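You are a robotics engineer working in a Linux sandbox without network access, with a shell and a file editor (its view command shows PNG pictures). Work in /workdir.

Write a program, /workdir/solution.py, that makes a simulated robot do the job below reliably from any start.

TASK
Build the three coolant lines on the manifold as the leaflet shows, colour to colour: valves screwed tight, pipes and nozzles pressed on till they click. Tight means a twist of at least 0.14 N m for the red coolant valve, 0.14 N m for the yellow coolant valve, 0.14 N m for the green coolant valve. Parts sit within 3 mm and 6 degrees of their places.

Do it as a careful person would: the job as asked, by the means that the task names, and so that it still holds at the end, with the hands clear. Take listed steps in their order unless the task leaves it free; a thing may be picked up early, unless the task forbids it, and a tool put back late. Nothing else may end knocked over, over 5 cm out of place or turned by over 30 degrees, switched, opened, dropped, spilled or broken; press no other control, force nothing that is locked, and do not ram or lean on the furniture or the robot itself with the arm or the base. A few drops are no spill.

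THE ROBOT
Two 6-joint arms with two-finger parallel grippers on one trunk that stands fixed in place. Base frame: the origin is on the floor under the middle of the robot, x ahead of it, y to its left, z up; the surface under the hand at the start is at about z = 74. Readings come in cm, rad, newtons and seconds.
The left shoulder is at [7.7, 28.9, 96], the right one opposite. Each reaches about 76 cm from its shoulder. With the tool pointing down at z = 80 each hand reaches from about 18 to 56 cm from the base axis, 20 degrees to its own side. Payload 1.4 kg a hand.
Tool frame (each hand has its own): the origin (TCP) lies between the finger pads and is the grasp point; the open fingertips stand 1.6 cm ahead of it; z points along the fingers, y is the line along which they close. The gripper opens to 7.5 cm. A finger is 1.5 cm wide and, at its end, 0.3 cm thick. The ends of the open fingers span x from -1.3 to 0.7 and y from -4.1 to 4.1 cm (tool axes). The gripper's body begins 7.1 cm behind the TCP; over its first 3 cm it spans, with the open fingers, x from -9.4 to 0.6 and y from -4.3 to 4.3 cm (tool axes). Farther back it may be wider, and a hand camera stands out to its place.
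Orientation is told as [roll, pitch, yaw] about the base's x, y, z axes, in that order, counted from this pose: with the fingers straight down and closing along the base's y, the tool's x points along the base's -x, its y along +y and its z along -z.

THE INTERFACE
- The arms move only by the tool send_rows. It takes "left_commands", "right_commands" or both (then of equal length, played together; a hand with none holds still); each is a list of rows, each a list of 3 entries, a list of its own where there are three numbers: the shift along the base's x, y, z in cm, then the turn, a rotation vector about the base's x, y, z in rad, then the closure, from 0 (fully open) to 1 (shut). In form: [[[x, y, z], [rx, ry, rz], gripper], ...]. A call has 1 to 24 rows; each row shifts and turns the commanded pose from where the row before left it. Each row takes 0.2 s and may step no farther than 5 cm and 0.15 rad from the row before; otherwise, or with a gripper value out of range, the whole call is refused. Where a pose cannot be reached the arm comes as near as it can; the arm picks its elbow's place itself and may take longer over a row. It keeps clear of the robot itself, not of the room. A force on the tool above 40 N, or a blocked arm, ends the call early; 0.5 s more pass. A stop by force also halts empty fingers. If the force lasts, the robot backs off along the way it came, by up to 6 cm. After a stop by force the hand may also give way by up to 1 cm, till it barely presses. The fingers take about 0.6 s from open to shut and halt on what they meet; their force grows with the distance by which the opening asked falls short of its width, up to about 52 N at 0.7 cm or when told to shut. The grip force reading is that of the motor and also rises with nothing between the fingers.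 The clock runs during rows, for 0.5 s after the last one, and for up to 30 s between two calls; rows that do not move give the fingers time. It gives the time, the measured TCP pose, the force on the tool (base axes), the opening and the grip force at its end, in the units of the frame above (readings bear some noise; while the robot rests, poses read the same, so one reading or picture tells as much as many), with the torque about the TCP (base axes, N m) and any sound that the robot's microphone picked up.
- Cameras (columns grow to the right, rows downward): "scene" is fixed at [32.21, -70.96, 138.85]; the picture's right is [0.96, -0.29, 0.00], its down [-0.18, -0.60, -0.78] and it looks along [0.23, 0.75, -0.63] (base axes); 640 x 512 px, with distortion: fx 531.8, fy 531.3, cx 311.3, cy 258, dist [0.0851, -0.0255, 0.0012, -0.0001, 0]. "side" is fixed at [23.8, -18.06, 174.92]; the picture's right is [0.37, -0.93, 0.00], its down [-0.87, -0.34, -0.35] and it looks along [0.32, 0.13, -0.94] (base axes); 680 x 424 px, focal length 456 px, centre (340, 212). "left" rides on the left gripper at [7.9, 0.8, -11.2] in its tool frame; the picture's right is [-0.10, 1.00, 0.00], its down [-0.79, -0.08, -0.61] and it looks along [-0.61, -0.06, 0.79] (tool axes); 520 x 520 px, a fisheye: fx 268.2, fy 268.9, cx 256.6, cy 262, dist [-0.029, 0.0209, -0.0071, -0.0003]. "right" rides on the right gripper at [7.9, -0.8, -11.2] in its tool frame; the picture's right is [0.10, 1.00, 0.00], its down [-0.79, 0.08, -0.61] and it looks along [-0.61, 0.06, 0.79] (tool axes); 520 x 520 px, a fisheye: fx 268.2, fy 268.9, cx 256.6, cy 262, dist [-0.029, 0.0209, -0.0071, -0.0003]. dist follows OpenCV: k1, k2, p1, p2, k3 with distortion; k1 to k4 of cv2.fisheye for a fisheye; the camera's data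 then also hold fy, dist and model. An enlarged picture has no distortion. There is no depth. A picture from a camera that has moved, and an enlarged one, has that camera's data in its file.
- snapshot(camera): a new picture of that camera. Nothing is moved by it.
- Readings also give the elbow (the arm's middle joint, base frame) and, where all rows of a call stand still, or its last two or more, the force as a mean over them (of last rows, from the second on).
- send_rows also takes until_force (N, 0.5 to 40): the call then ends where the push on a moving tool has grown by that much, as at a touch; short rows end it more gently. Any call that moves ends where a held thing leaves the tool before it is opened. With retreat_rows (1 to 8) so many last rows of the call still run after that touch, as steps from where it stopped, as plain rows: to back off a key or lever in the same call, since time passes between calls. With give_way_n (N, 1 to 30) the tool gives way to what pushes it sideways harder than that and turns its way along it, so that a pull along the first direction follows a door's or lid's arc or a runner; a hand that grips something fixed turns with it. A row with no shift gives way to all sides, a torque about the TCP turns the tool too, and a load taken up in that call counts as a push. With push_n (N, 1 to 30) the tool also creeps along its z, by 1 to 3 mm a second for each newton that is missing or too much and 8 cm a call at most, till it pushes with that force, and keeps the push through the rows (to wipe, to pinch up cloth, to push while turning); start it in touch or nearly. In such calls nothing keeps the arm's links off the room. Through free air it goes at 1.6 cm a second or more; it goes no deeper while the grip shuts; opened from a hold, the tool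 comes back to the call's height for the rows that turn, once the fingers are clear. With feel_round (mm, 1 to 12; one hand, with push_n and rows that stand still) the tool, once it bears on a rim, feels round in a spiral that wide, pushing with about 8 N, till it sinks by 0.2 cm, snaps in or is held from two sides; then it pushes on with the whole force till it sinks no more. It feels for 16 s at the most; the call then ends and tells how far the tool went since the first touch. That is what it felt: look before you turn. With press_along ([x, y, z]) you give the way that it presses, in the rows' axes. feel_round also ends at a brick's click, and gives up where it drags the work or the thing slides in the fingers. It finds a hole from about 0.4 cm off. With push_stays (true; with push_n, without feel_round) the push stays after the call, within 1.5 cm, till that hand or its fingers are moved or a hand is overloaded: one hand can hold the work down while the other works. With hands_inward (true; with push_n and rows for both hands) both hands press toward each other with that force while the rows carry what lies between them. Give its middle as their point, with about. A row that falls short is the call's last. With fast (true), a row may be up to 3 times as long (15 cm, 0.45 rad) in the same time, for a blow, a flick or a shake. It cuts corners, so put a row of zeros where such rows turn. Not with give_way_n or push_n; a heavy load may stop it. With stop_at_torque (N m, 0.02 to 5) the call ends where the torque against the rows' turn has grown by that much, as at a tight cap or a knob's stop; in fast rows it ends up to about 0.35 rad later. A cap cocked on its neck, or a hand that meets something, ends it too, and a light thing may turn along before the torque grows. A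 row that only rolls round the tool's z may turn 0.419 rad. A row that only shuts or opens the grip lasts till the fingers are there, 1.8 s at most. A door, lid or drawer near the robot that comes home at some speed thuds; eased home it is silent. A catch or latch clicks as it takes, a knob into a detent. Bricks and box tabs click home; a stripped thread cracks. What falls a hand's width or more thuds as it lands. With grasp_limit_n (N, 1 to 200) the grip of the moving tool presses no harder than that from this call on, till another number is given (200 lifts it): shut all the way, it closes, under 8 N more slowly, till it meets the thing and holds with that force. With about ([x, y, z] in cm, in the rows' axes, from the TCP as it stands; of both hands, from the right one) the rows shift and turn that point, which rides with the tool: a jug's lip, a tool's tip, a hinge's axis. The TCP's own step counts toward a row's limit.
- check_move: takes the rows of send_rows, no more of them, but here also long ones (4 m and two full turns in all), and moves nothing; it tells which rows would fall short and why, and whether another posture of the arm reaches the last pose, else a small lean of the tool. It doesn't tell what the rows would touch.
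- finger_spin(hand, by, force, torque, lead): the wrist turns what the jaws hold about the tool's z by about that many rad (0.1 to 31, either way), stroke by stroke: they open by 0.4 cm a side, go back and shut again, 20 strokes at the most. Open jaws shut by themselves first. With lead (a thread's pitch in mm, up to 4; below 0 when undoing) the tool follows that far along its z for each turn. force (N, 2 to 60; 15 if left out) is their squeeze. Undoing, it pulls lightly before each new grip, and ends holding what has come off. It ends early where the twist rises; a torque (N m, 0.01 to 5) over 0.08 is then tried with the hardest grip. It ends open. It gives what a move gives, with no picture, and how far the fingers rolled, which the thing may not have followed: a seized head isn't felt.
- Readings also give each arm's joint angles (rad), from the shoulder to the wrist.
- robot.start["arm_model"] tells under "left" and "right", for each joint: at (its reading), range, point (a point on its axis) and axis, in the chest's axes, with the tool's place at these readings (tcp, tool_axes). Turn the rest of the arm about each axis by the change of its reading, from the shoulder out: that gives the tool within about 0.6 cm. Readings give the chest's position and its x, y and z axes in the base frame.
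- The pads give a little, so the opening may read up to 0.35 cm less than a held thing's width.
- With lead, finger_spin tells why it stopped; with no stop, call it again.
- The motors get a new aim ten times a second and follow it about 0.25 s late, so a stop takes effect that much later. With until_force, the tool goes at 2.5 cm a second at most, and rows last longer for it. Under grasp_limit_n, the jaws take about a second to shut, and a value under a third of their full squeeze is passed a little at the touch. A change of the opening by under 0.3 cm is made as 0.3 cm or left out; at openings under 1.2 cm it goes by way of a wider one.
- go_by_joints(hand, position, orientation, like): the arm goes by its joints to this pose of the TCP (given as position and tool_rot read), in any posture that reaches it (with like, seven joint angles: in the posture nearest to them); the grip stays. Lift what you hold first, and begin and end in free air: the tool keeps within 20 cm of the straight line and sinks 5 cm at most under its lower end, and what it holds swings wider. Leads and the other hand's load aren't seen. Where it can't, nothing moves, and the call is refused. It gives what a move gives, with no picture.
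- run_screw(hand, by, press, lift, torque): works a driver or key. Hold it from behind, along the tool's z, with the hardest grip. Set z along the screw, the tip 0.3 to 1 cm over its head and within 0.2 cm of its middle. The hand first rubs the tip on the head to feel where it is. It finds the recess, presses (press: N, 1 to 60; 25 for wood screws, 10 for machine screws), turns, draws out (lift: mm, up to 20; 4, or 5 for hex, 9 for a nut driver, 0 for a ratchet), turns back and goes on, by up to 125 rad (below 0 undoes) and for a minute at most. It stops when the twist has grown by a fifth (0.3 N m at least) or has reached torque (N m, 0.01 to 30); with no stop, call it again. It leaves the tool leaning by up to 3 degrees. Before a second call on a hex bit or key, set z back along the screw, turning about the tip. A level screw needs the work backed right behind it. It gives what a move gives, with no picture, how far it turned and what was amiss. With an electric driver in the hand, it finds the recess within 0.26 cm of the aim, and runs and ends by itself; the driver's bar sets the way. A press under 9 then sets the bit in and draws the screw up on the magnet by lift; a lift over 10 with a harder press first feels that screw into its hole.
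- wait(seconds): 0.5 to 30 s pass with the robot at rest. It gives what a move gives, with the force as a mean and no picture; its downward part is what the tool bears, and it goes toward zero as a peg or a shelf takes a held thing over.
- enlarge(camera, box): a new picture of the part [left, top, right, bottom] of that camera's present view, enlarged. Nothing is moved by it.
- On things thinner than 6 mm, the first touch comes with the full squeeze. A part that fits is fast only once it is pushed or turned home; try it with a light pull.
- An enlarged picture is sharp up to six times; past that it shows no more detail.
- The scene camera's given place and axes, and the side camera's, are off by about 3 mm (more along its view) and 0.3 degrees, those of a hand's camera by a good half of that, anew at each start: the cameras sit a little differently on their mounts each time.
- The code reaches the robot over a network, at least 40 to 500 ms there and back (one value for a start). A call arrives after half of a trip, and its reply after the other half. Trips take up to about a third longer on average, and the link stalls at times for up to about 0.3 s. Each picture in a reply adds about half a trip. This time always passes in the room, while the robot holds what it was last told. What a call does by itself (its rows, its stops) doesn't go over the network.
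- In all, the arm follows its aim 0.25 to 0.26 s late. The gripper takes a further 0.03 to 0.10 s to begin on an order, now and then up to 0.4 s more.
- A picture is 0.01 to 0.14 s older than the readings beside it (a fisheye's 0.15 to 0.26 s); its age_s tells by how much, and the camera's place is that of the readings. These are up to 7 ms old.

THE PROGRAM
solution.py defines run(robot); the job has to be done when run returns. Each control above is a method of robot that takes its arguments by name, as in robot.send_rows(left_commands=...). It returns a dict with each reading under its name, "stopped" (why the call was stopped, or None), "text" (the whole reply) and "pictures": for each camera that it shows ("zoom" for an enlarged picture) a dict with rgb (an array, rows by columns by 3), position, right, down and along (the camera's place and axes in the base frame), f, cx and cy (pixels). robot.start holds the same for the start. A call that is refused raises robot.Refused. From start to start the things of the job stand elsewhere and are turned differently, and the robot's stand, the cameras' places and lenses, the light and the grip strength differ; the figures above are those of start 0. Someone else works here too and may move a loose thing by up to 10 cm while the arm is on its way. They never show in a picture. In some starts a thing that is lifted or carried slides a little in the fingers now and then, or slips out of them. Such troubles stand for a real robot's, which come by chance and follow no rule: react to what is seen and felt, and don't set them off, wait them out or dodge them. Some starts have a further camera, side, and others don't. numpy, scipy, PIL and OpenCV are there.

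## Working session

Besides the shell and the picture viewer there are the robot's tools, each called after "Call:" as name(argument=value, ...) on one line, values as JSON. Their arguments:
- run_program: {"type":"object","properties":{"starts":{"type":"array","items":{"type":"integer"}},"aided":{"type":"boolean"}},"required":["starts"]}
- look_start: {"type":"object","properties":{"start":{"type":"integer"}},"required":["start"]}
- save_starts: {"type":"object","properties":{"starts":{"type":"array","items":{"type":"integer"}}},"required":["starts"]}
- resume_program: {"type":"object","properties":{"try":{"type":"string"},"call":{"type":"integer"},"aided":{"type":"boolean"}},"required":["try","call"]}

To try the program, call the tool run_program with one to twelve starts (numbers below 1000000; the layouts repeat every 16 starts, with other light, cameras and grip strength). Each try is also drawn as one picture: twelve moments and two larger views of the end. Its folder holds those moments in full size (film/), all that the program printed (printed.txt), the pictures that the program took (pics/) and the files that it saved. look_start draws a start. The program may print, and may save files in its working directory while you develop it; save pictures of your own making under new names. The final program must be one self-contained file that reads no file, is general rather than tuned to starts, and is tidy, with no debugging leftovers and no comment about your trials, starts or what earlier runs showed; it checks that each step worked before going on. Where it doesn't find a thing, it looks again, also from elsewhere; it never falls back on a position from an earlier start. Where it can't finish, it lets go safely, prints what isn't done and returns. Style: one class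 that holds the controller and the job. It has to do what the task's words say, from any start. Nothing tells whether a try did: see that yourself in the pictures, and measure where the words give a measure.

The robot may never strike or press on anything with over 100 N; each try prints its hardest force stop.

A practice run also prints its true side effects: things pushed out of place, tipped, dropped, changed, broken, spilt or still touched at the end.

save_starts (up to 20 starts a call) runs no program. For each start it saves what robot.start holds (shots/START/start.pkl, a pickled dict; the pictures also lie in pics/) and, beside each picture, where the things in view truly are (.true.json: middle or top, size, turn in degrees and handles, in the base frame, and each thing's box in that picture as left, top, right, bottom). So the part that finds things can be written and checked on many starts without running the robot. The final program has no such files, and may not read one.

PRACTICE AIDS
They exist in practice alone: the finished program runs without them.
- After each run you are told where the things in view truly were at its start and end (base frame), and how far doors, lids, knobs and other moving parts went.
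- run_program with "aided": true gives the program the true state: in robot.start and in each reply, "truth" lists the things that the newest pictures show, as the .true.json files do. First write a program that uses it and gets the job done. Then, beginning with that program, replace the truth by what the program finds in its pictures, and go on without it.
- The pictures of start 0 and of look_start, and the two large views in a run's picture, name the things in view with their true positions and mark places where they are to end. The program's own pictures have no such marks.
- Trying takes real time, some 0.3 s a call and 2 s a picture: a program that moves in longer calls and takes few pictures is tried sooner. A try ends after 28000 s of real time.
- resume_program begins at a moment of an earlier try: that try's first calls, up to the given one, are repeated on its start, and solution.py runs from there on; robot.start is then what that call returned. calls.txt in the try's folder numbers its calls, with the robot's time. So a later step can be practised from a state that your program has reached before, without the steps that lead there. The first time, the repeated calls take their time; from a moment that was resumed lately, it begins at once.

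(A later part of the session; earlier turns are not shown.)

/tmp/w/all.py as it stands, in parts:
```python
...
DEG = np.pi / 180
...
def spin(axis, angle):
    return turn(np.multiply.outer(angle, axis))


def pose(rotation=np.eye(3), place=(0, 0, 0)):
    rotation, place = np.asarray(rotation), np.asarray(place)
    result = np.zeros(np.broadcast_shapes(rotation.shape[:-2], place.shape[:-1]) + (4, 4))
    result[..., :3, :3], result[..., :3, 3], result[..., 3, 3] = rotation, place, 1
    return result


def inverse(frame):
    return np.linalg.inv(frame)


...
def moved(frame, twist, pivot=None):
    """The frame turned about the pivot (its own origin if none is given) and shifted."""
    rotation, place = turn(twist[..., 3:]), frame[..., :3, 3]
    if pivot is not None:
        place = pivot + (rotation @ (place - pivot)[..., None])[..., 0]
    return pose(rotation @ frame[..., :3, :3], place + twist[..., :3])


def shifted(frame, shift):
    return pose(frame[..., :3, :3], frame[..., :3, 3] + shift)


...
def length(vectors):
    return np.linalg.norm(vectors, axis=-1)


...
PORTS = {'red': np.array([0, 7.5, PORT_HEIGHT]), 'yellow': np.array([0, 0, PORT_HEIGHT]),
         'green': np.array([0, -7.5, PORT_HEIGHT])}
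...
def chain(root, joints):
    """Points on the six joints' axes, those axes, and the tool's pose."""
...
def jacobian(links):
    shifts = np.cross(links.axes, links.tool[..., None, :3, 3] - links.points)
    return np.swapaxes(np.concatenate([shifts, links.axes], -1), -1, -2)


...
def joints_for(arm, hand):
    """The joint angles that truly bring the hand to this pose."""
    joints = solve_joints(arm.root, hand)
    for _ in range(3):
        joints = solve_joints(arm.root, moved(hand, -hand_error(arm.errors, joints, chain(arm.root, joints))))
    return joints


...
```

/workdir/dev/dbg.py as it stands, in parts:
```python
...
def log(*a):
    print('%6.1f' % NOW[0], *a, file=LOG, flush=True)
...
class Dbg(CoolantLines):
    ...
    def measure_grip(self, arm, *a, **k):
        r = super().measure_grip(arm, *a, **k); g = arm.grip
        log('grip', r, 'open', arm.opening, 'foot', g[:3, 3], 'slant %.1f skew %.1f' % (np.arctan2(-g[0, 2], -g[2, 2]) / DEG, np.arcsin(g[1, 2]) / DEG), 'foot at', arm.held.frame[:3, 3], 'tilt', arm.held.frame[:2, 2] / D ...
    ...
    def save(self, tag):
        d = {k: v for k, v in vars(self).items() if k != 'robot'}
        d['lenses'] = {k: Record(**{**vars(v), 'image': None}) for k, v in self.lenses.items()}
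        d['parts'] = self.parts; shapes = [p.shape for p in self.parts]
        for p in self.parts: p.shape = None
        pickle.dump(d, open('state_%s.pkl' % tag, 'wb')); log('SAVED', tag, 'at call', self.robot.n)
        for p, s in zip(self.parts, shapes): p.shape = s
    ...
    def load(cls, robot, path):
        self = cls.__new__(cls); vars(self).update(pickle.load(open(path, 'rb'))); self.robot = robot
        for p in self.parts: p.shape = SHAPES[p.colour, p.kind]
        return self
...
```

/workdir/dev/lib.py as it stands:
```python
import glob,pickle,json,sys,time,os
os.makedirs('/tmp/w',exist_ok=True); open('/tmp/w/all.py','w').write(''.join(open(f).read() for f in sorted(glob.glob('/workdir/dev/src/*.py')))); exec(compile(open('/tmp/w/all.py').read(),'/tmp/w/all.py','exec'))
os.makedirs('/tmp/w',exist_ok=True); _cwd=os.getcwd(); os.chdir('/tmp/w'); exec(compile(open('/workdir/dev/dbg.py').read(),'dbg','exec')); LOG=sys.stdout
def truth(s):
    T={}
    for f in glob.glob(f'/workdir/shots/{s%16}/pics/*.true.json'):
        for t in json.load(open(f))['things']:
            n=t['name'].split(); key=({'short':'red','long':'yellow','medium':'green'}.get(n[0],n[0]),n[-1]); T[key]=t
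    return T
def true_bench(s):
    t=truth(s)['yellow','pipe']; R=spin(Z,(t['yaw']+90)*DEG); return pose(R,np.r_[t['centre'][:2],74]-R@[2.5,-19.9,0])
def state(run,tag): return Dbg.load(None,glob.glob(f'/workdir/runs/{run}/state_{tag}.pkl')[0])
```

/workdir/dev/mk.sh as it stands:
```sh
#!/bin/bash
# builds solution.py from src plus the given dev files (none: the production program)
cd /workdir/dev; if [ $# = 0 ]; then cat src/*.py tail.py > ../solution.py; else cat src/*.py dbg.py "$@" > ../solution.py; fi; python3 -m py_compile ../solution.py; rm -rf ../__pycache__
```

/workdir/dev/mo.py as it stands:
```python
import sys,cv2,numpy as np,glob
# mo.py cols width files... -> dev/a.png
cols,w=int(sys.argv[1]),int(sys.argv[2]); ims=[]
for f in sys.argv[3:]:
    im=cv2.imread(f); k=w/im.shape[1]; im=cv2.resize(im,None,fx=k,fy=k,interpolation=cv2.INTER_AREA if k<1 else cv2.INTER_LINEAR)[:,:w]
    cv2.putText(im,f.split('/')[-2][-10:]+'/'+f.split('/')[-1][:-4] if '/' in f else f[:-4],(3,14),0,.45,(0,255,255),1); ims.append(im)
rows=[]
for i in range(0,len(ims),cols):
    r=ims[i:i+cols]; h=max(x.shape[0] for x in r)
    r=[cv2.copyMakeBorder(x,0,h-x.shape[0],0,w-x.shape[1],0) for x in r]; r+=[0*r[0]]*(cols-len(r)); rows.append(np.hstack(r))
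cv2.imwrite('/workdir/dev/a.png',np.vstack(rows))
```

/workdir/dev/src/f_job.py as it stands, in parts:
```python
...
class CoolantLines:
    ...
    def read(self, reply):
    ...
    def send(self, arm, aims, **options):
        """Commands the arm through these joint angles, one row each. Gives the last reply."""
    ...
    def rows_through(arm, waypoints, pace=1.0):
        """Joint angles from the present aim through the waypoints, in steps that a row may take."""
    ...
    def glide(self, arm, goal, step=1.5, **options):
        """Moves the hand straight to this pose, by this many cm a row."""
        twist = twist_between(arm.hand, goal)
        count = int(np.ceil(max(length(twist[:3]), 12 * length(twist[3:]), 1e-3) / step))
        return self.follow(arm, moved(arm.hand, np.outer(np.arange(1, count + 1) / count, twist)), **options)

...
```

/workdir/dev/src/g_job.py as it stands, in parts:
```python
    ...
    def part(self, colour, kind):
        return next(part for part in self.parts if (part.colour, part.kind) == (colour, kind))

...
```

View /workdir/dev/a.png

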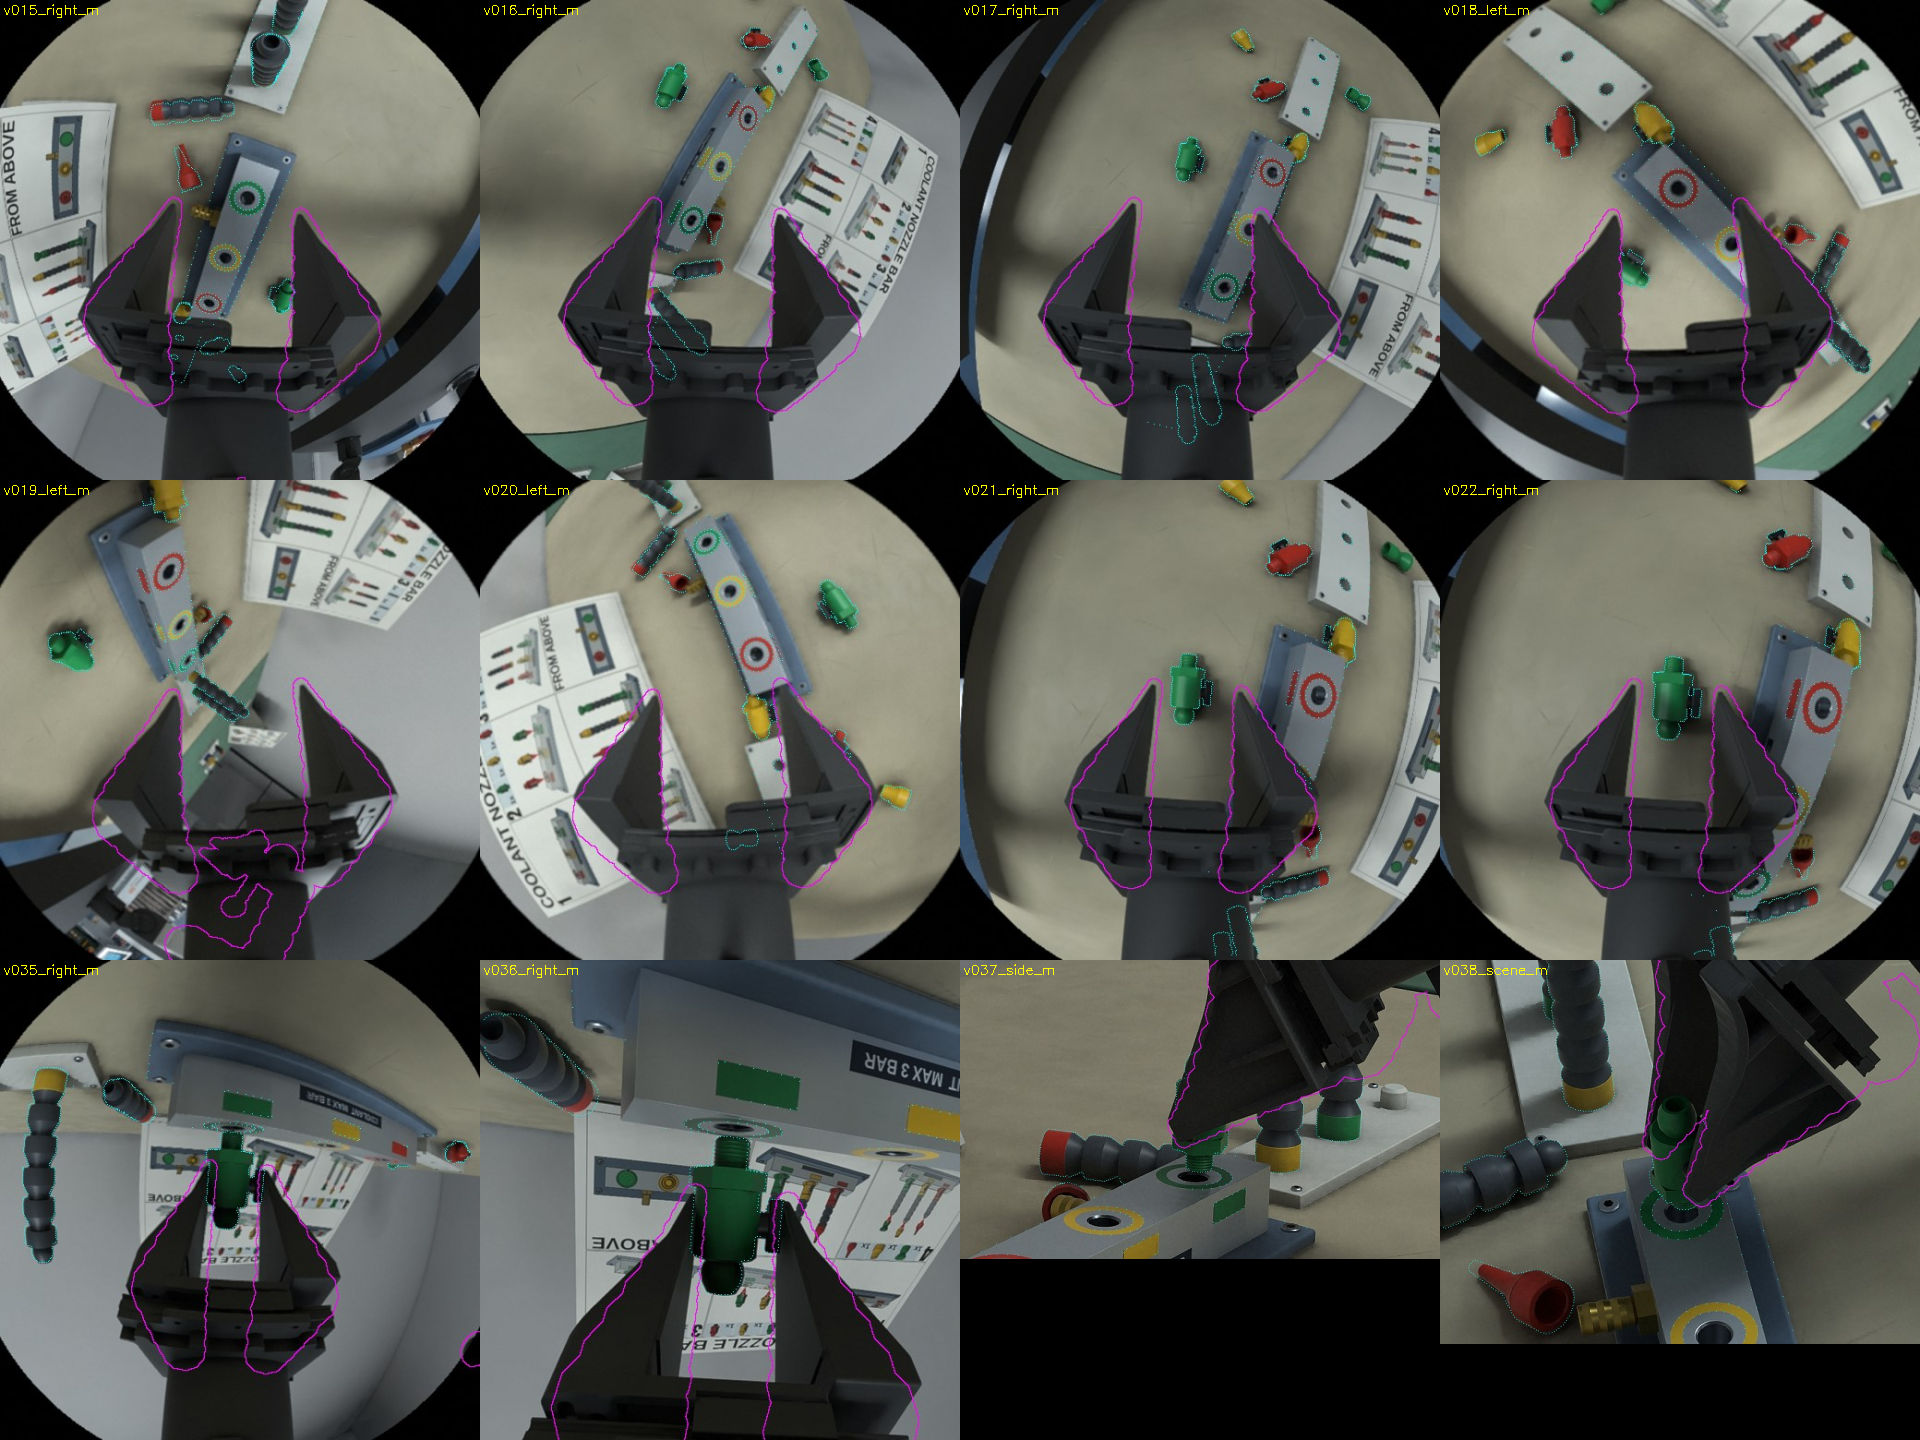

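```bash
cd /workdir/dev; cat > x3.py <<'E'
@guarded
def run(robot):
    job = Dbg.load(robot, '/workdir/runs/009_start2/state_hover.pkl'); arm = job.arms['right']; job.read(robot.start); out = []
    job.glide(arm, shifted(arm.hand, 4 * Z))
    def go(d, n=1):
        r = job.send(arm, np.array([arm.aim + d] * n)); out.append((arm.aim.copy(), arm.motors.copy(), arm.load.copy(), d)); return r
    for j in range(6):
        for step in [.25] * 8 + [-.25] * 12 + [1, 0, -1, 0, 1.5, -1.5, 2, -1]:
            go(np.eye(6)[j] * step * DEG)
    pickle.dump(out, open('z.pkl', 'wb'))
E
./mk.sh x3.py
```

```text
(no output)
```

Call:
resume_program(try="009_start2", call=94)

```text
start 2: the program ran to its end; ended at 309 s after 169 calls; force stops 0; side effects: coolant valve green is still touched; picture: runs/010_start2/film.png
truly, at the start (base frame, cm): red coolant valve middle [46.0, 13.0, 75.2], turned 141.0 degrees; short jointed pipe middle [58.6, -22.0, 75.2], turned -162.0 degrees; red needle nozzle middle [57.5, -15.4, 74.9], turned -58.0 degrees; yellow coolant valve middle [52.7, 6.3, 75.6], turned 133.0 degrees; long jointed pipe middle [52.5, -27.4, 81.1], turned -90.0 degrees; yellow wide nozzle middle [39.7, 20.0, 75.1], turned -32.0 degrees; green coolant valve middle [40.3, -2.2, 75.2], turned 10.0 degrees; medium jointed pipe middle [52.5, -34.0, 80.1], turned -90.0 degrees; green shower nozzle middle [61.2, 22.4, 75.4], turned 179.0 degrees
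truly, at the end (base frame, cm): red coolant valve middle [46.0, 13.0, 75.2], turned 141.0 degrees; short jointed pipe middle [58.6, -22.0, 75.2], turned -162.0 degrees; red needle nozzle middle [57.5, -15.4, 74.9], turned -58.0 degrees; yellow coolant valve middle [52.7, 6.3, 75.6], turned 133.0 degrees; long jointed pipe middle [52.5, -27.4, 81.1], turned -90.0 degrees; yellow wide nozzle middle [39.7, 20.0, 75.1], turned -32.0 degrees; green coolant valve middle [50.0, -14.6, 86.3], turned -163.0 degrees; medium jointed pipe middle [52.5, -34.0, 80.1], turned -90.0 degrees; green shower nozzle middle [61.2, 22.4, 75.4], turned 179.0 degrees; leaflet middle [76.6, 0.9, 87.3], turned -87.0 degrees
```

```bash
cd /workdir/dev; cat ../runs/010_start2/log.txt; cat > t11.py <<'E'
from lib import *
out=pickle.load(open('/workdir/runs/010_start2/z.pkl','rb')); job=state('009_start2','hover'); arm=job.arms['right']
A,M,L,D=map(np.array,zip(*out)); print(M[0]/DEG)
for j in range(6):
    s=slice(28*j,28*j+28); print(j,'lag',*['%.2f'%x for x in (A-M)[s,j]/DEG]); print('  mov',*['%.2f'%x for x in np.diff(M[:,j],prepend=M[0,j])[s]/DEG])
tau=np.array([jacobian(chain(arm.root,m)).T@(l*[.01,.01,.01,1,1,1]) for m,l in zip(M,L)])
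for j in range(6):
    k=np.polyfit((A-M)[:,j],tau[:,j],1); print(j,k,np.std(tau[:,j]-np.polyval(k,(A-M)[:,j])))
E
python3 t11.py
```

```text
[ 19.43  18.57 134.33 -34.09  -0.61   0.17]
0 lag -0.06 0.03 0.17 -0.04 0.21 0.25 0.35 0.20 0.12 -0.01 -0.04 -0.16 -0.11 -0.39 -0.26 -0.14 0.05 -0.17 -0.11 -0.33 0.24 0.26 -0.29 -0.27 0.26 -0.40 0.30 -0.34
  mov 0.00 0.16 0.11 0.47 -0.01 0.21 0.15 0.40 -0.17 -0.12 -0.22 -0.13 -0.31 0.03 -0.38 -0.37 -0.43 -0.03 -0.31 -0.03 0.43 -0.02 -0.44 -0.02 0.96 -0.84 1.30 -0.36
1 lag -0.61 -0.40 -0.11 0.10 0.33 0.41 0.54 0.45 0.20 -0.06 -0.28 -0.46 -0.71 -0.98 -1.06 -1.19 -1.04 -1.19 -0.91 -1.15 -0.17 -0.18 -1.02 -1.03 0.34 -1.06 0.49 -0.44
  mov -0.01 0.04 -0.04 0.04 0.02 0.18 0.11 0.34 0.00 0.00 -0.03 -0.07 -0.00 0.03 -0.18 -0.12 -0.40 -0.09 -0.54 -0.01 0.02 0.01 -0.16 0.01 0.13 -0.11 0.46 -0.07
2 lag 0.10 0.30 0.36 0.09 0.35 0.30 0.39 0.28 0.13 -0.24 -0.46 -0.54 -0.53 -0.52 -0.60 -0.68 -0.41 -0.70 -0.57 -0.34 0.49 0.45 -0.48 -0.48 0.20 -0.58 0.41 -0.52
  mov 0.03 0.05 0.19 0.52 -0.01 0.30 0.16 0.36 -0.10 0.12 -0.03 -0.18 -0.25 -0.26 -0.17 -0.17 -0.52 0.04 -0.38 -0.48 0.17 0.04 -0.06 -0.01 0.82 -0.72 1.02 -0.07
3 lag 0.01 0.32 0.43 0.67 0.11 0.35 -0.19 0.06 -0.40 -0.49 -0.74 -0.11 -0.33 -0.64 -0.72 -0.16 -0.44 -0.59 -0.82 -0.72 0.16 0.18 -0.68 -0.71 0.62 -0.53 0.46 -0.43
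  mov 0.05 -0.06 0.14 0.00 0.82 0.01 0.79 -0.00 0.20 -0.16 0.00 -0.88 -0.02 0.06 -0.17 -0.81 0.03 -0.10 -0.02 -0.36 0.13 -0.03 -0.13 0.02 0.17 -0.35 1.00 -0.11
4 lag 0.03 0.23 0.31 0.27 0.55 0.92 0.30 0.50 0.07 -0.17 -0.35 -0.55 -0.22 -0.53 -0.82 -0.36 -0.63 -0.91 -0.20 -0.53 0.26 0.25 -0.58 -0.58 0.48 -0.51 0.46 -0.24
  mov 0.31 0.06 0.17 0.29 -0.03 -0.12 0.86 0.05 0.19 -0.01 -0.06 -0.06 -0.57 0.06 0.04 -0.72 0.02 0.03 -0.96 0.08 0.21 0.01 -0.17 -0.00 0.44 -0.51 1.03 -0.29
5 lag 0.26 0.51 0.45 0.75 0.42 0.67 0.46 0.64 0.39 0.14 -0.08 -0.27 -0.28 -0.46 -0.27 -0.49 -0.02 -0.35 -0.60 -0.24 0.51 0.55 -0.40 -0.40 0.45 -0.27 0.28 -0.20
  mov 0.03 0.00 0.30 -0.04 0.58 0.00 0.46 0.06 0.00 0.00 -0.03 -0.05 -0.24 -0.07 -0.44 -0.03 -0.73 0.09 -0.00 -0.61 0.25 -0.04 -0.05 0.01 0.64 -0.78 1.46 -0.52
0 [3.68 0.03] 0.2344631067230755
1 [-18.06   0.06] 0.25349204381269275
2 [-21.31   0.08] 0.26663886773304385
3 [0.3  0.08] 0.1364135766775703
4 [-1.92 -0.01] 0.08699095664496109
5 [-1.81  0.01] 0.03121898927316181
```

```bash
cd /workdir/dev; cat > x3.py <<'E'
@guarded
def run(robot):
    job = Dbg.load(robot, '/workdir/runs/009_start2/state_hover.pkl'); arm = job.arms['right']; job.read(robot.start); part = arm.held
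    def st(tag): log(tag, 'foot', part.frame[:3, 3] - PORTS['green'], 'tilt', part.frame[:2, 2] / DEG, 'yaw %.1f' % (np.arctan2(part.frame[1, 0], part.frame[0, 0]) / DEG), 'lag', (arm.aim - arm.motors) / DEG, 'load', arm.load, arm.opening)
    at = lambda h, a=0: shifted(job.goal, h * Z) @ pose(spin(Z, a)) @ inverse(arm.grip)
    for i in range(6):
        job.glide(arm, at(1.6)); st('hover')
        if length((part.frame[:3, 3] - PORTS['green'])[:2]) < .08: break
    job.glide(arm, at(0.8), .3); st('down')
    job.measure_grip(arm, .3); st('seen')
    for i in range(6):
        q = joints_for(arm, shifted(arm.hand, -.4 * Z)) - arm.joints
        job.send(arm, np.array([arm.aim + q] * 2)); st('push')
    job.measure_grip(arm, .3); st('seen'); job.save('in')
    for i in range(6):
        q = joints_for(arm, moved(arm.hand, np.r_[0, 0, 0, 0, 0, -10 * DEG], part.frame[:3, 3])) - arm.joints
        job.send(arm, job.rows_through(arm, [arm.aim + q], .7)); st('turn')
    job.measure_grip(arm, .3); st('seen'); job.save('turned')
E
./mk.sh x3.py
```

```text
(no output)
```

Call:
resume_program(try="009_start2", call=94)

```text
start 2: the program ran to its end; ended at 159 s after 26 calls; force stops 0; side effects: coolant valve green is still touched; picture: runs/011_start2/film.png
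truly, at the start (base frame, cm): red coolant valve middle [46.0, 13.0, 75.2], turned 141.0 degrees; short jointed pipe middle [58.6, -22.0, 75.2], turned -162.0 degrees; red needle nozzle middle [57.5, -15.4, 74.9], turned -58.0 degrees; yellow coolant valve middle [52.7, 6.3, 75.6], turned 133.0 degrees; long jointed pipe middle [52.5, -27.4, 81.1], turned -90.0 degrees; yellow wide nozzle middle [39.7, 20.0, 75.1], turned -32.0 degrees; green coolant valve middle [40.3, -2.2, 75.2], turned 10.0 degrees; medium jointed pipe middle [52.5, -34.0, 80.1], turned -90.0 degrees; green shower nozzle middle [61.2, 22.4, 75.4], turned 179.0 degrees
truly, at the end (base frame, cm): red coolant valve middle [46.0, 13.0, 75.2], turned 141.0 degrees; short jointed pipe middle [58.6, -22.0, 75.2], turned -162.0 degrees; red needle nozzle middle [57.5, -15.4, 74.9], turned -58.0 degrees; yellow coolant valve middle [52.7, 6.3, 75.6], turned 133.0 degrees; long jointed pipe middle [52.5, -27.4, 81.1], turned -90.0 degrees; yellow wide nozzle middle [39.7, 20.0, 75.1], turned -32.0 degrees; green coolant valve middle [50.3, -14.8, 80.3], turned 134.0 degrees; medium jointed pipe middle [52.5, -34.0, 80.1], turned -90.0 degrees; green shower nozzle middle [61.2, 22.4, 75.4], turned 179.0 degrees; leaflet middle [76.6, 0.9, 87.3], turned -87.0 degrees
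```

```bash
cd /workdir/runs/011_start2; grep -v "^ *[0-9.]* measure" log.txt | cut -c1-220; python3 ../../dev/mo.py 3 560 v002* v006* v010* v003* v007* v011*
```

```text
 135.0 hover foot [-0.05 -0.03  0.53] tilt [-0.04  0.24] yaw 19.9 lag [ 0.16  0.83  0.45 -0.53  0.2  -0.26] load [ 1.    0.4  -0.2   0.02  0.03  0.03] 3.17
 136.5 down foot [ 0.1   0.03 -0.19] tilt [-0.57 -0.15] yaw 20.0 lag [-0.24  0.74  0.21  0.31 -0.51  0.36] load [ 0.8   0.7   1.5  -0.03  0.03  0.02] 3.17
 136.5 grip True open 3.17 foot [ 2.56 -0.5   2.26] slant 60.3 skew -0.2 foot at [ 0.01 -7.51  4.06] tilt [-0.26 -0.16]
 136.5 seen foot [ 0.01 -0.01 -0.24] tilt [-0.26 -0.16] yaw 19.8 lag [-0.24  0.74  0.21  0.31 -0.51  0.36] load [ 0.8   0.7   1.5  -0.03  0.03  0.02] 3.17
 140.2 push foot [ 0.09  0.03 -0.58] tilt [-0.34 -0.29] yaw 19.9 lag [-0.22  0.72  0.34  0.31 -0.42  0.32] load [ 0.7   0.    1.8  -0.15  0.24  0.02] 3.17
 141.4 push foot [ 0.08  0.04 -0.64] tilt [-0.38 -0.3 ] yaw 19.8 lag [-0.26  1.49  0.29 -0.3  -0.55  0.25] load [-4.39 -1.42  6.1  -0.17  0.22 -0.01] 3.17
 142.7 push foot [ 0.09  0.04 -0.71] tilt [-0.46 -0.33] yaw 19.8 lag [-0.24  2.21  0.24 -0.87 -0.49  0.29] load [-7.59 -2.53  8.8  -0.15  0.21 -0.05] 3.17
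 143.9 push foot [ 0.11  0.06 -0.77] tilt [-1.1  -0.55] yaw 19.8 lag [-0.28  2.69 -0.21 -0.23 -0.57  0.25] load [-12.78  -4.86  14.2   -0.17   0.24  -0.07] 3.17
 145.1 push foot [ 0.15  0.07 -0.8 ] tilt [-1.58 -0.72] yaw 19.8 lag [-0.26  3.31 -0.51 -0.04 -0.56  0.26] load [-16.18  -4.87  16.3   -0.07   0.17  -0.08] 3.17
 146.3 push foot [ 0.16  0.1  -0.83] tilt [-1.94 -0.85] yaw 19.8 lag [-0.27  3.97 -0.76 -0.05 -0.52  0.29] load [-18.17  -6.18  18.5   -0.06   0.19  -0.1 ] 3.17
 146.3 grip True open 3.17 foot [ 2.6  -0.51  2.16] slant 62.2 skew 0.1 foot at [ 0.07 -7.47  3.55] tilt [-0.35 -0.03]
 146.3 seen foot [ 0.07  0.03 -0.75] tilt [-0.35 -0.03] yaw 19.8 lag [-0.27  3.97 -0.76 -0.05 -0.52  0.29] load [-18.17  -6.18  18.5   -0.06   0.19  -0.1 ] 3.17
 146.3 SAVED in at call 16
 150.1 turn foot [ 0.14 -0.01 -0.72] tilt [-1.46 -0.13] yaw 9.9 lag [-0.28  3.41 -1.49  2.32 -0.6   0.58] load [-15.28  -3.67  15.4   -0.08   0.31  -0.01] 3.17
 151.3 turn foot [ 0.15  0.   -0.72] tilt [-2.    0.18] yaw -0.6 lag [-0.57  3.09 -1.64  3.19 -1.4   0.44] load [-13.19  -2.66  13.1    0.03   0.24  -0.06] 3.17
 152.5 turn foot [ 0.18  0.   -0.69] tilt [-1.83  0.58] yaw -11.1 lag [-0.67  3.09 -1.22  2.39 -1.89  0.07] load [-12.69  -1.76  10.1    0.15  -0.37  -0.02] 3.17
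 153.8 turn foot [ 0.17 -0.05 -0.65] tilt [-1.95  1.06] yaw -21.8 lag [-0.86  2.95 -0.94  1.95 -2.73 -0.42] load [-12.9   -0.26  10.9    0.32  -0.12  -0.08] 3.17
 155.0 turn foot [ 0.18 -0.1  -0.61] tilt [-1.78  1.57] yaw -32.3 lag [-0.91  2.82 -0.52  1.14 -3.18 -0.97] load [-9.6  -0.84  9.1   0.32 -0.34 -0.05] 3.17
 156.4 turn foot [ 0.21 -0.12 -0.5 ] tilt [-1.54  2.06] yaw -42.6 lag [-0.94  2.63  0.08  0.06 -3.5  -1.66] load [-8.89 -1.14  7.4   0.17 -0.54 -0.01] 3.17
 156.4 grip True open 3.17 foot [ 2.69 -0.5   2.02] slant 63.9 skew -0.2 foot at [ 0.04 -7.51  3.6 ] tilt [-0.25  0.39]
 156.4 seen foot [ 0.04 -0.01 -0.7 ] tilt [-0.25  0.39] yaw -43.6 lag [-0.94  2.63  0.08  0.06 -3.5  -1.66] load [-8.89 -1.14  7.4   0.17 -0.54 -0.01] 3.17
 156.4 SAVED turned at call 26
```

View /workdir/dev/a.png

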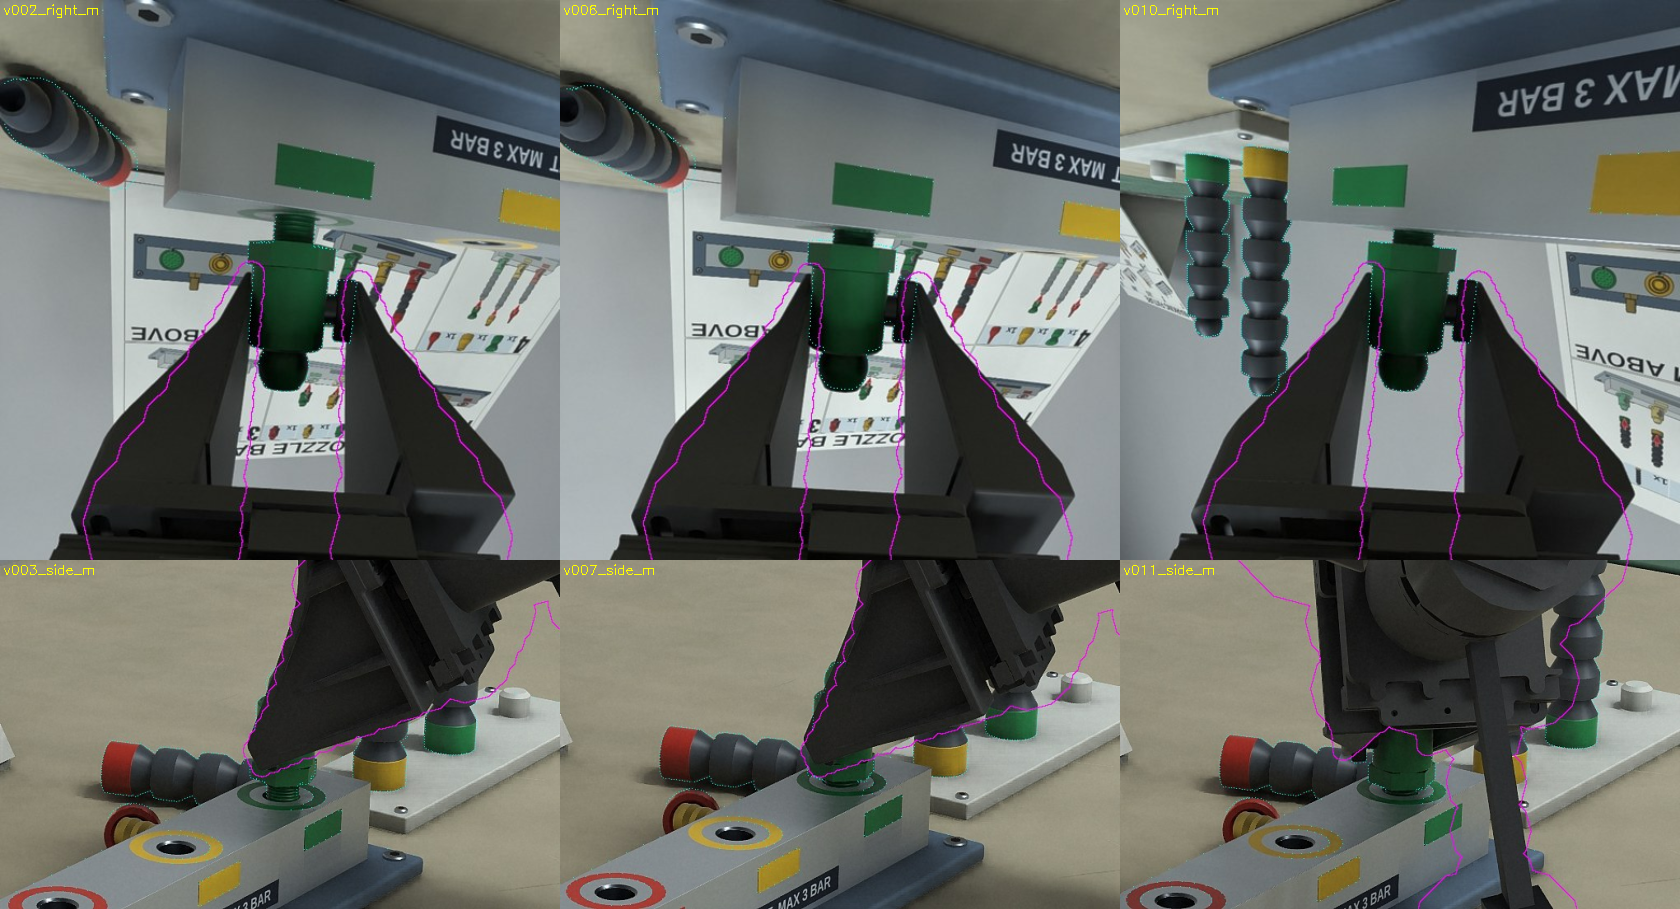

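```bash
cd /workdir/dev; wc -l src/*.py; cat src/a_geo.py src/b_models.py
```

```text
  105 src/a_geo.py
  109 src/b_models.py
  453 src/c_vision.py
  214 src/d_arm.py
   75 src/e_grips.py
  427 src/f_job.py
  132 src/g_job.py
 1515 total
"""Builds the three coolant lines on the manifold: valves first, then pipes, then nozzles.

Lengths are in cm. Poses are 4x4 matrices in the bench frame: its origin lies on the table under
the middle port, x points to the leaflet, y to the red port and z up. A part's own z runs from its
foot (thread or socket) to its top. A twist is a shift followed by a rotation vector.
"""
from functools import partial
from itertools import product
from types import SimpleNamespace as Record

import cv2
import numpy as np
from scipy.linalg import block_diag
from scipy.ndimage import distance_transform_edt, gaussian_filter1d
from scipy.spatial.distance import cdist
from scipy.spatial.transform import Rotation

X, Y, Z = np.eye(3)
DEG = np.pi / 180


# ---------------------------------------------------------------- poses

def turn(vector):
    vector = np.array(vector, float)
    return Rotation.from_rotvec(vector.reshape(-1, 3)).as_matrix().reshape(vector.shape + (3,))


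def spin(axis, angle):
    return turn(np.multiply.outer(angle, axis))


def pose(rotation=np.eye(3), place=(0, 0, 0)):
    rotation, place = np.asarray(rotation), np.asarray(place)
    result = np.zeros(np.broadcast_shapes(rotation.shape[:-2], place.shape[:-1]) + (4, 4))
    result[..., :3, :3], result[..., :3, 3], result[..., 3, 3] = rotation, place, 1
    return result


def inverse(frame):
    return np.linalg.inv(frame)


def carry(frame, points):
    """Points given in a frame (or in each of a stack of frames), in the frame's parent."""
    points = np.asarray(points, float)
    shift = frame[..., :3, 3] if points.ndim == 1 else frame[..., None, :3, 3]
    return points @ np.swapaxes(frame[..., :3, :3], -1, -2) + shift


def moved(frame, twist, pivot=None):
    """The frame turned about the pivot (its own origin if none is given) and shifted."""
    rotation, place = turn(twist[..., 3:]), frame[..., :3, 3]
    if pivot is not None:
        place = pivot + (rotation @ (place - pivot)[..., None])[..., 0]
    return pose(rotation @ frame[..., :3, :3], place + twist[..., :3])


def shifted(frame, shift):
    return pose(frame[..., :3, :3], frame[..., :3, 3] + shift)


def twist_between(start, end):
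    rotation = Rotation.from_matrix(end[:3, :3] @ start[:3, :3].T)
    return np.r_[end[:3, 3] - start[:3, 3], rotation.as_rotvec()]


def length(vectors):
    return np.linalg.norm(vectors, axis=-1)


def unit(vectors):
    return vectors / (length(vectors)[..., None] + 1e-12)


def angle_between(a, b):
    return np.arctan2(length(np.cross(a, b)), np.sum(a * b, -1))


def aligning(a, b):
    """The least rotation that takes direction a to direction b."""
    return turn(unit(np.cross(a, b)) * angle_between(a, b)[..., None])


def wrapped(angle):
    return (angle + np.pi) % (2 * np.pi) - np.pi


def circle(radius, height=0.0, count=32):
    angles = np.arange(count) * 2 * np.pi / count + np.pi / 2
    return np.c_[radius * np.cos(angles), radius * np.sin(angles), np.full(count, height)]


def corners(low, high):
    return np.array(list(product(*zip(low, high))), float)


def box_distance(points, low, high):
    beyond = np.maximum(np.subtract(low, points), points - high)
    return length(np.maximum(beyond, 0)) + np.minimum(beyond.max(-1), 0)



def among(thing, things):
    return int(any(thing is other for other in things))

# ---------------------------------------------------------------- the things, as measured

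TABLE_HEIGHT = 74.0
TABLE = ((-36, -61, -5), (42.5, 61, 0))
PORT_HEIGHT = 4.3
PORTS = {'red': np.array([0, 7.5, PORT_HEIGHT]), 'yellow': np.array([0, 0, PORT_HEIGHT]),
         'green': np.array([0, -7.5, PORT_HEIGHT])}
BAR = ((-2, -11.25, 0), (2, 11.25, PORT_HEIGHT))
PLATE = ((-3.75, -13, 0), (3.75, 13, 0.8))
BARB = ((2, -4.5, 1.5), (5.2, -2.3, 3.6))
VALVE_RACK = ((-0.85, 16.55, 0), (5.85, 36.45, 1.8))
PIPE_RACK = ((-0.85, -36.45, 0), (5.85, -16.55, 0.8))
RACK_HOLES = [np.array([2.5, y, 1.8]) for y in (19.9, 26.5, 33.1)]
RACK_PEGS = [np.array([2.5, y, 0.8]) for y in (-19.9, -26.5, -33.1)]
FIXTURES = [BAR, PLATE, BARB, VALVE_RACK, PIPE_RACK]
LEAFLET = np.array([[0, -21, 0], [0, 21, 0], [13.5, 21, 26.5], [13.5, -21, 26.5]])
LEAFLET_DEPTH = 19.3
KINDS = ('valve', 'pipe', 'nozzle')
THREAD_LENGTH = 1.1
SOCKET_DEPTH = 1.3
MAP_STEP = 0.04
LEVER = ((-0.2, 1.52, 2.0), (0.2, 2.05, 3.95))


def part_shape(pieces, extras=(), height=1.2, slope=0.0):
    """A part made of convex turned pieces, each a paint and a list of (height, radius). It lies
    with its middle at this height and its axis at this slope. Its map gives the distance from it
    by height and radius."""
    solids = [(paint, np.vstack([circle(r, z) for z, r in outline])) for paint, outline in pieces]
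    profile = np.array([point for _, outline in pieces for point in outline])
    z, r = np.mgrid[-4:profile[-1, 0] + 4:MAP_STEP, 0:6:MAP_STEP]
    inside = np.zeros(z.shape, bool)
    for _, outline in pieces:
        inside |= r <= np.interp(z, *np.transpose(outline), left=-1, right=-1)
    distances = (distance_transform_edt(~inside) - distance_transform_edt(inside)) * MAP_STEP
    heights = np.linspace(0.4, profile[-1, 0] - 0.4, int(profile[-1, 0] / 0.7))
    radii = np.interp(heights, z[:, 0], (inside * r).max(1))
    return Record(solids=solids + list(extras), length=profile[-1, 0], height=height, slope=slope,
                  map=distances, heights=heights, radii=radii)


def ball(top):
    return [(top - drop, np.sqrt(0.82 ** 2 - (drop - 0.65) ** 2))
            for drop in (1.3, 1.1, 0.85, 0.65, 0.45, 0.2, 0)]


def valve_shape():
    pieces = [('own', [(0, 0.55), (0.1, 0.62), (1.1, 0.62)]),
              ('own', [(1.1, 1.18), (4.1, 1.18), (4.25, 1.06)]), ('own', ball(5.6))]
    hexagon = np.vstack([circle(1.385, z, 6) for z in (1.1, 1.8)])
    stem = circle(0.45, 0, 12)[:, [0, 2, 1]] + [0, 0, 2.95]
    return part_shape(pieces, [('own', hexagon), ('black', corners(*LEVER)),
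                               ('black', np.vstack([stem + Y, stem + 1.5 * Y]))])


def pipe_shape(beads):
    pieces = [('own', [(0, 1.2), (1.4, 1.2)]), ('grey', [(1.4, 1.2), (2.35, 0.72)])]
    for z in 2.0 * np.arange(1, beads + 1):
        pieces.append(('grey', [(z + 0.35, 1.19), (z + 1.35, 1.19), (z + 2.35, 0.68)]))
    z = 2.0 * beads + 2
    return part_shape(pieces + [('grey', [(z + 0.35, 1.19), (z + 1.35, 1.19)]), ('grey', ball(z + 2.7))])


def nozzle_shape(waist, tip, height, slope):
    return part_shape([('own', [(0, 1.2), (1.43, 1.2), waist]), ('own', [waist] + tip)], (), height, slope)


SHAPES = {
    ('red', 'valve'): valve_shape(),
    ('yellow', 'valve'): valve_shape(),
    ('green', 'valve'): valve_shape(),
    ('red', 'pipe'): pipe_shape(2),
    ('yellow', 'pipe'): pipe_shape(4),
    ('green', 'pipe'): pipe_shape(3),
    ('red', 'nozzle'): nozzle_shape((2.7, 0.55), [(5.0, 0.28)], 0.9, -14 * DEG),
    ('yellow', 'nozzle'): nozzle_shape((2.25, 0.9), [(3.4, 0.75)], 1.1, -12 * DEG),
    ('green', 'nozzle'): nozzle_shape((2.1, 0.86), [(3.45, 1.5), (3.8, 1.5)], 1.4, 5 * DEG),
}


def fixture_edges():
    """Points on the edges of the manifold and the racks, with what lies on their inner side."""
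    edges = []

    def add(points, inward, face, tone, rim=False):
        for point, way in zip(points, np.broadcast_to(inward, points.shape)):
            edges.append((point, way, face, tone, rim))

    def rectangle(middle, u, v, tone, step, rim):
        for along, out in ((u, v), (u, -v), (v, u), (v, -u)):
            spots = np.linspace(-0.85, 0.85, max(2, round(2 * length(along) / step)))
            add(middle + out + np.outer(spots, along), -unit(out), unit(np.cross(u, v)), tone, rim)

    for colour, port in PORTS.items():
        add(port + circle(1.28, 0, 24), circle(1, 0, 24), Z, colour)
        add(port + circle(1.78, 0, 24), -circle(1, 0, 24), Z, colour)
        rectangle(np.array([-2, port[1], 3.27]), 0.5 * Z, 1.4 * Y, colour, 0.5, False)
    for (low, high), tone in ((PLATE, 'blue'), (BAR, 'blue'), (VALVE_RACK, 'white'), (PIPE_RACK, 'white')):
        half = np.subtract(high, low) / 2
        rectangle(np.array(high) - half * [1, 1, 0], half[0] * X, half[1] * Y, tone, 1.2, True)
    for hole in RACK_HOLES:
        add(hole + circle(0.72, 0, 12), -circle(1, 0, 12), Z, 'grey')
    points, inward, faces, tones, rims = map(np.array, zip(*edges))
    return Record(points=points, inward=inward, faces=faces, tones=tones, rims=rims, holder=None)


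FIXED = fixture_edges()
```

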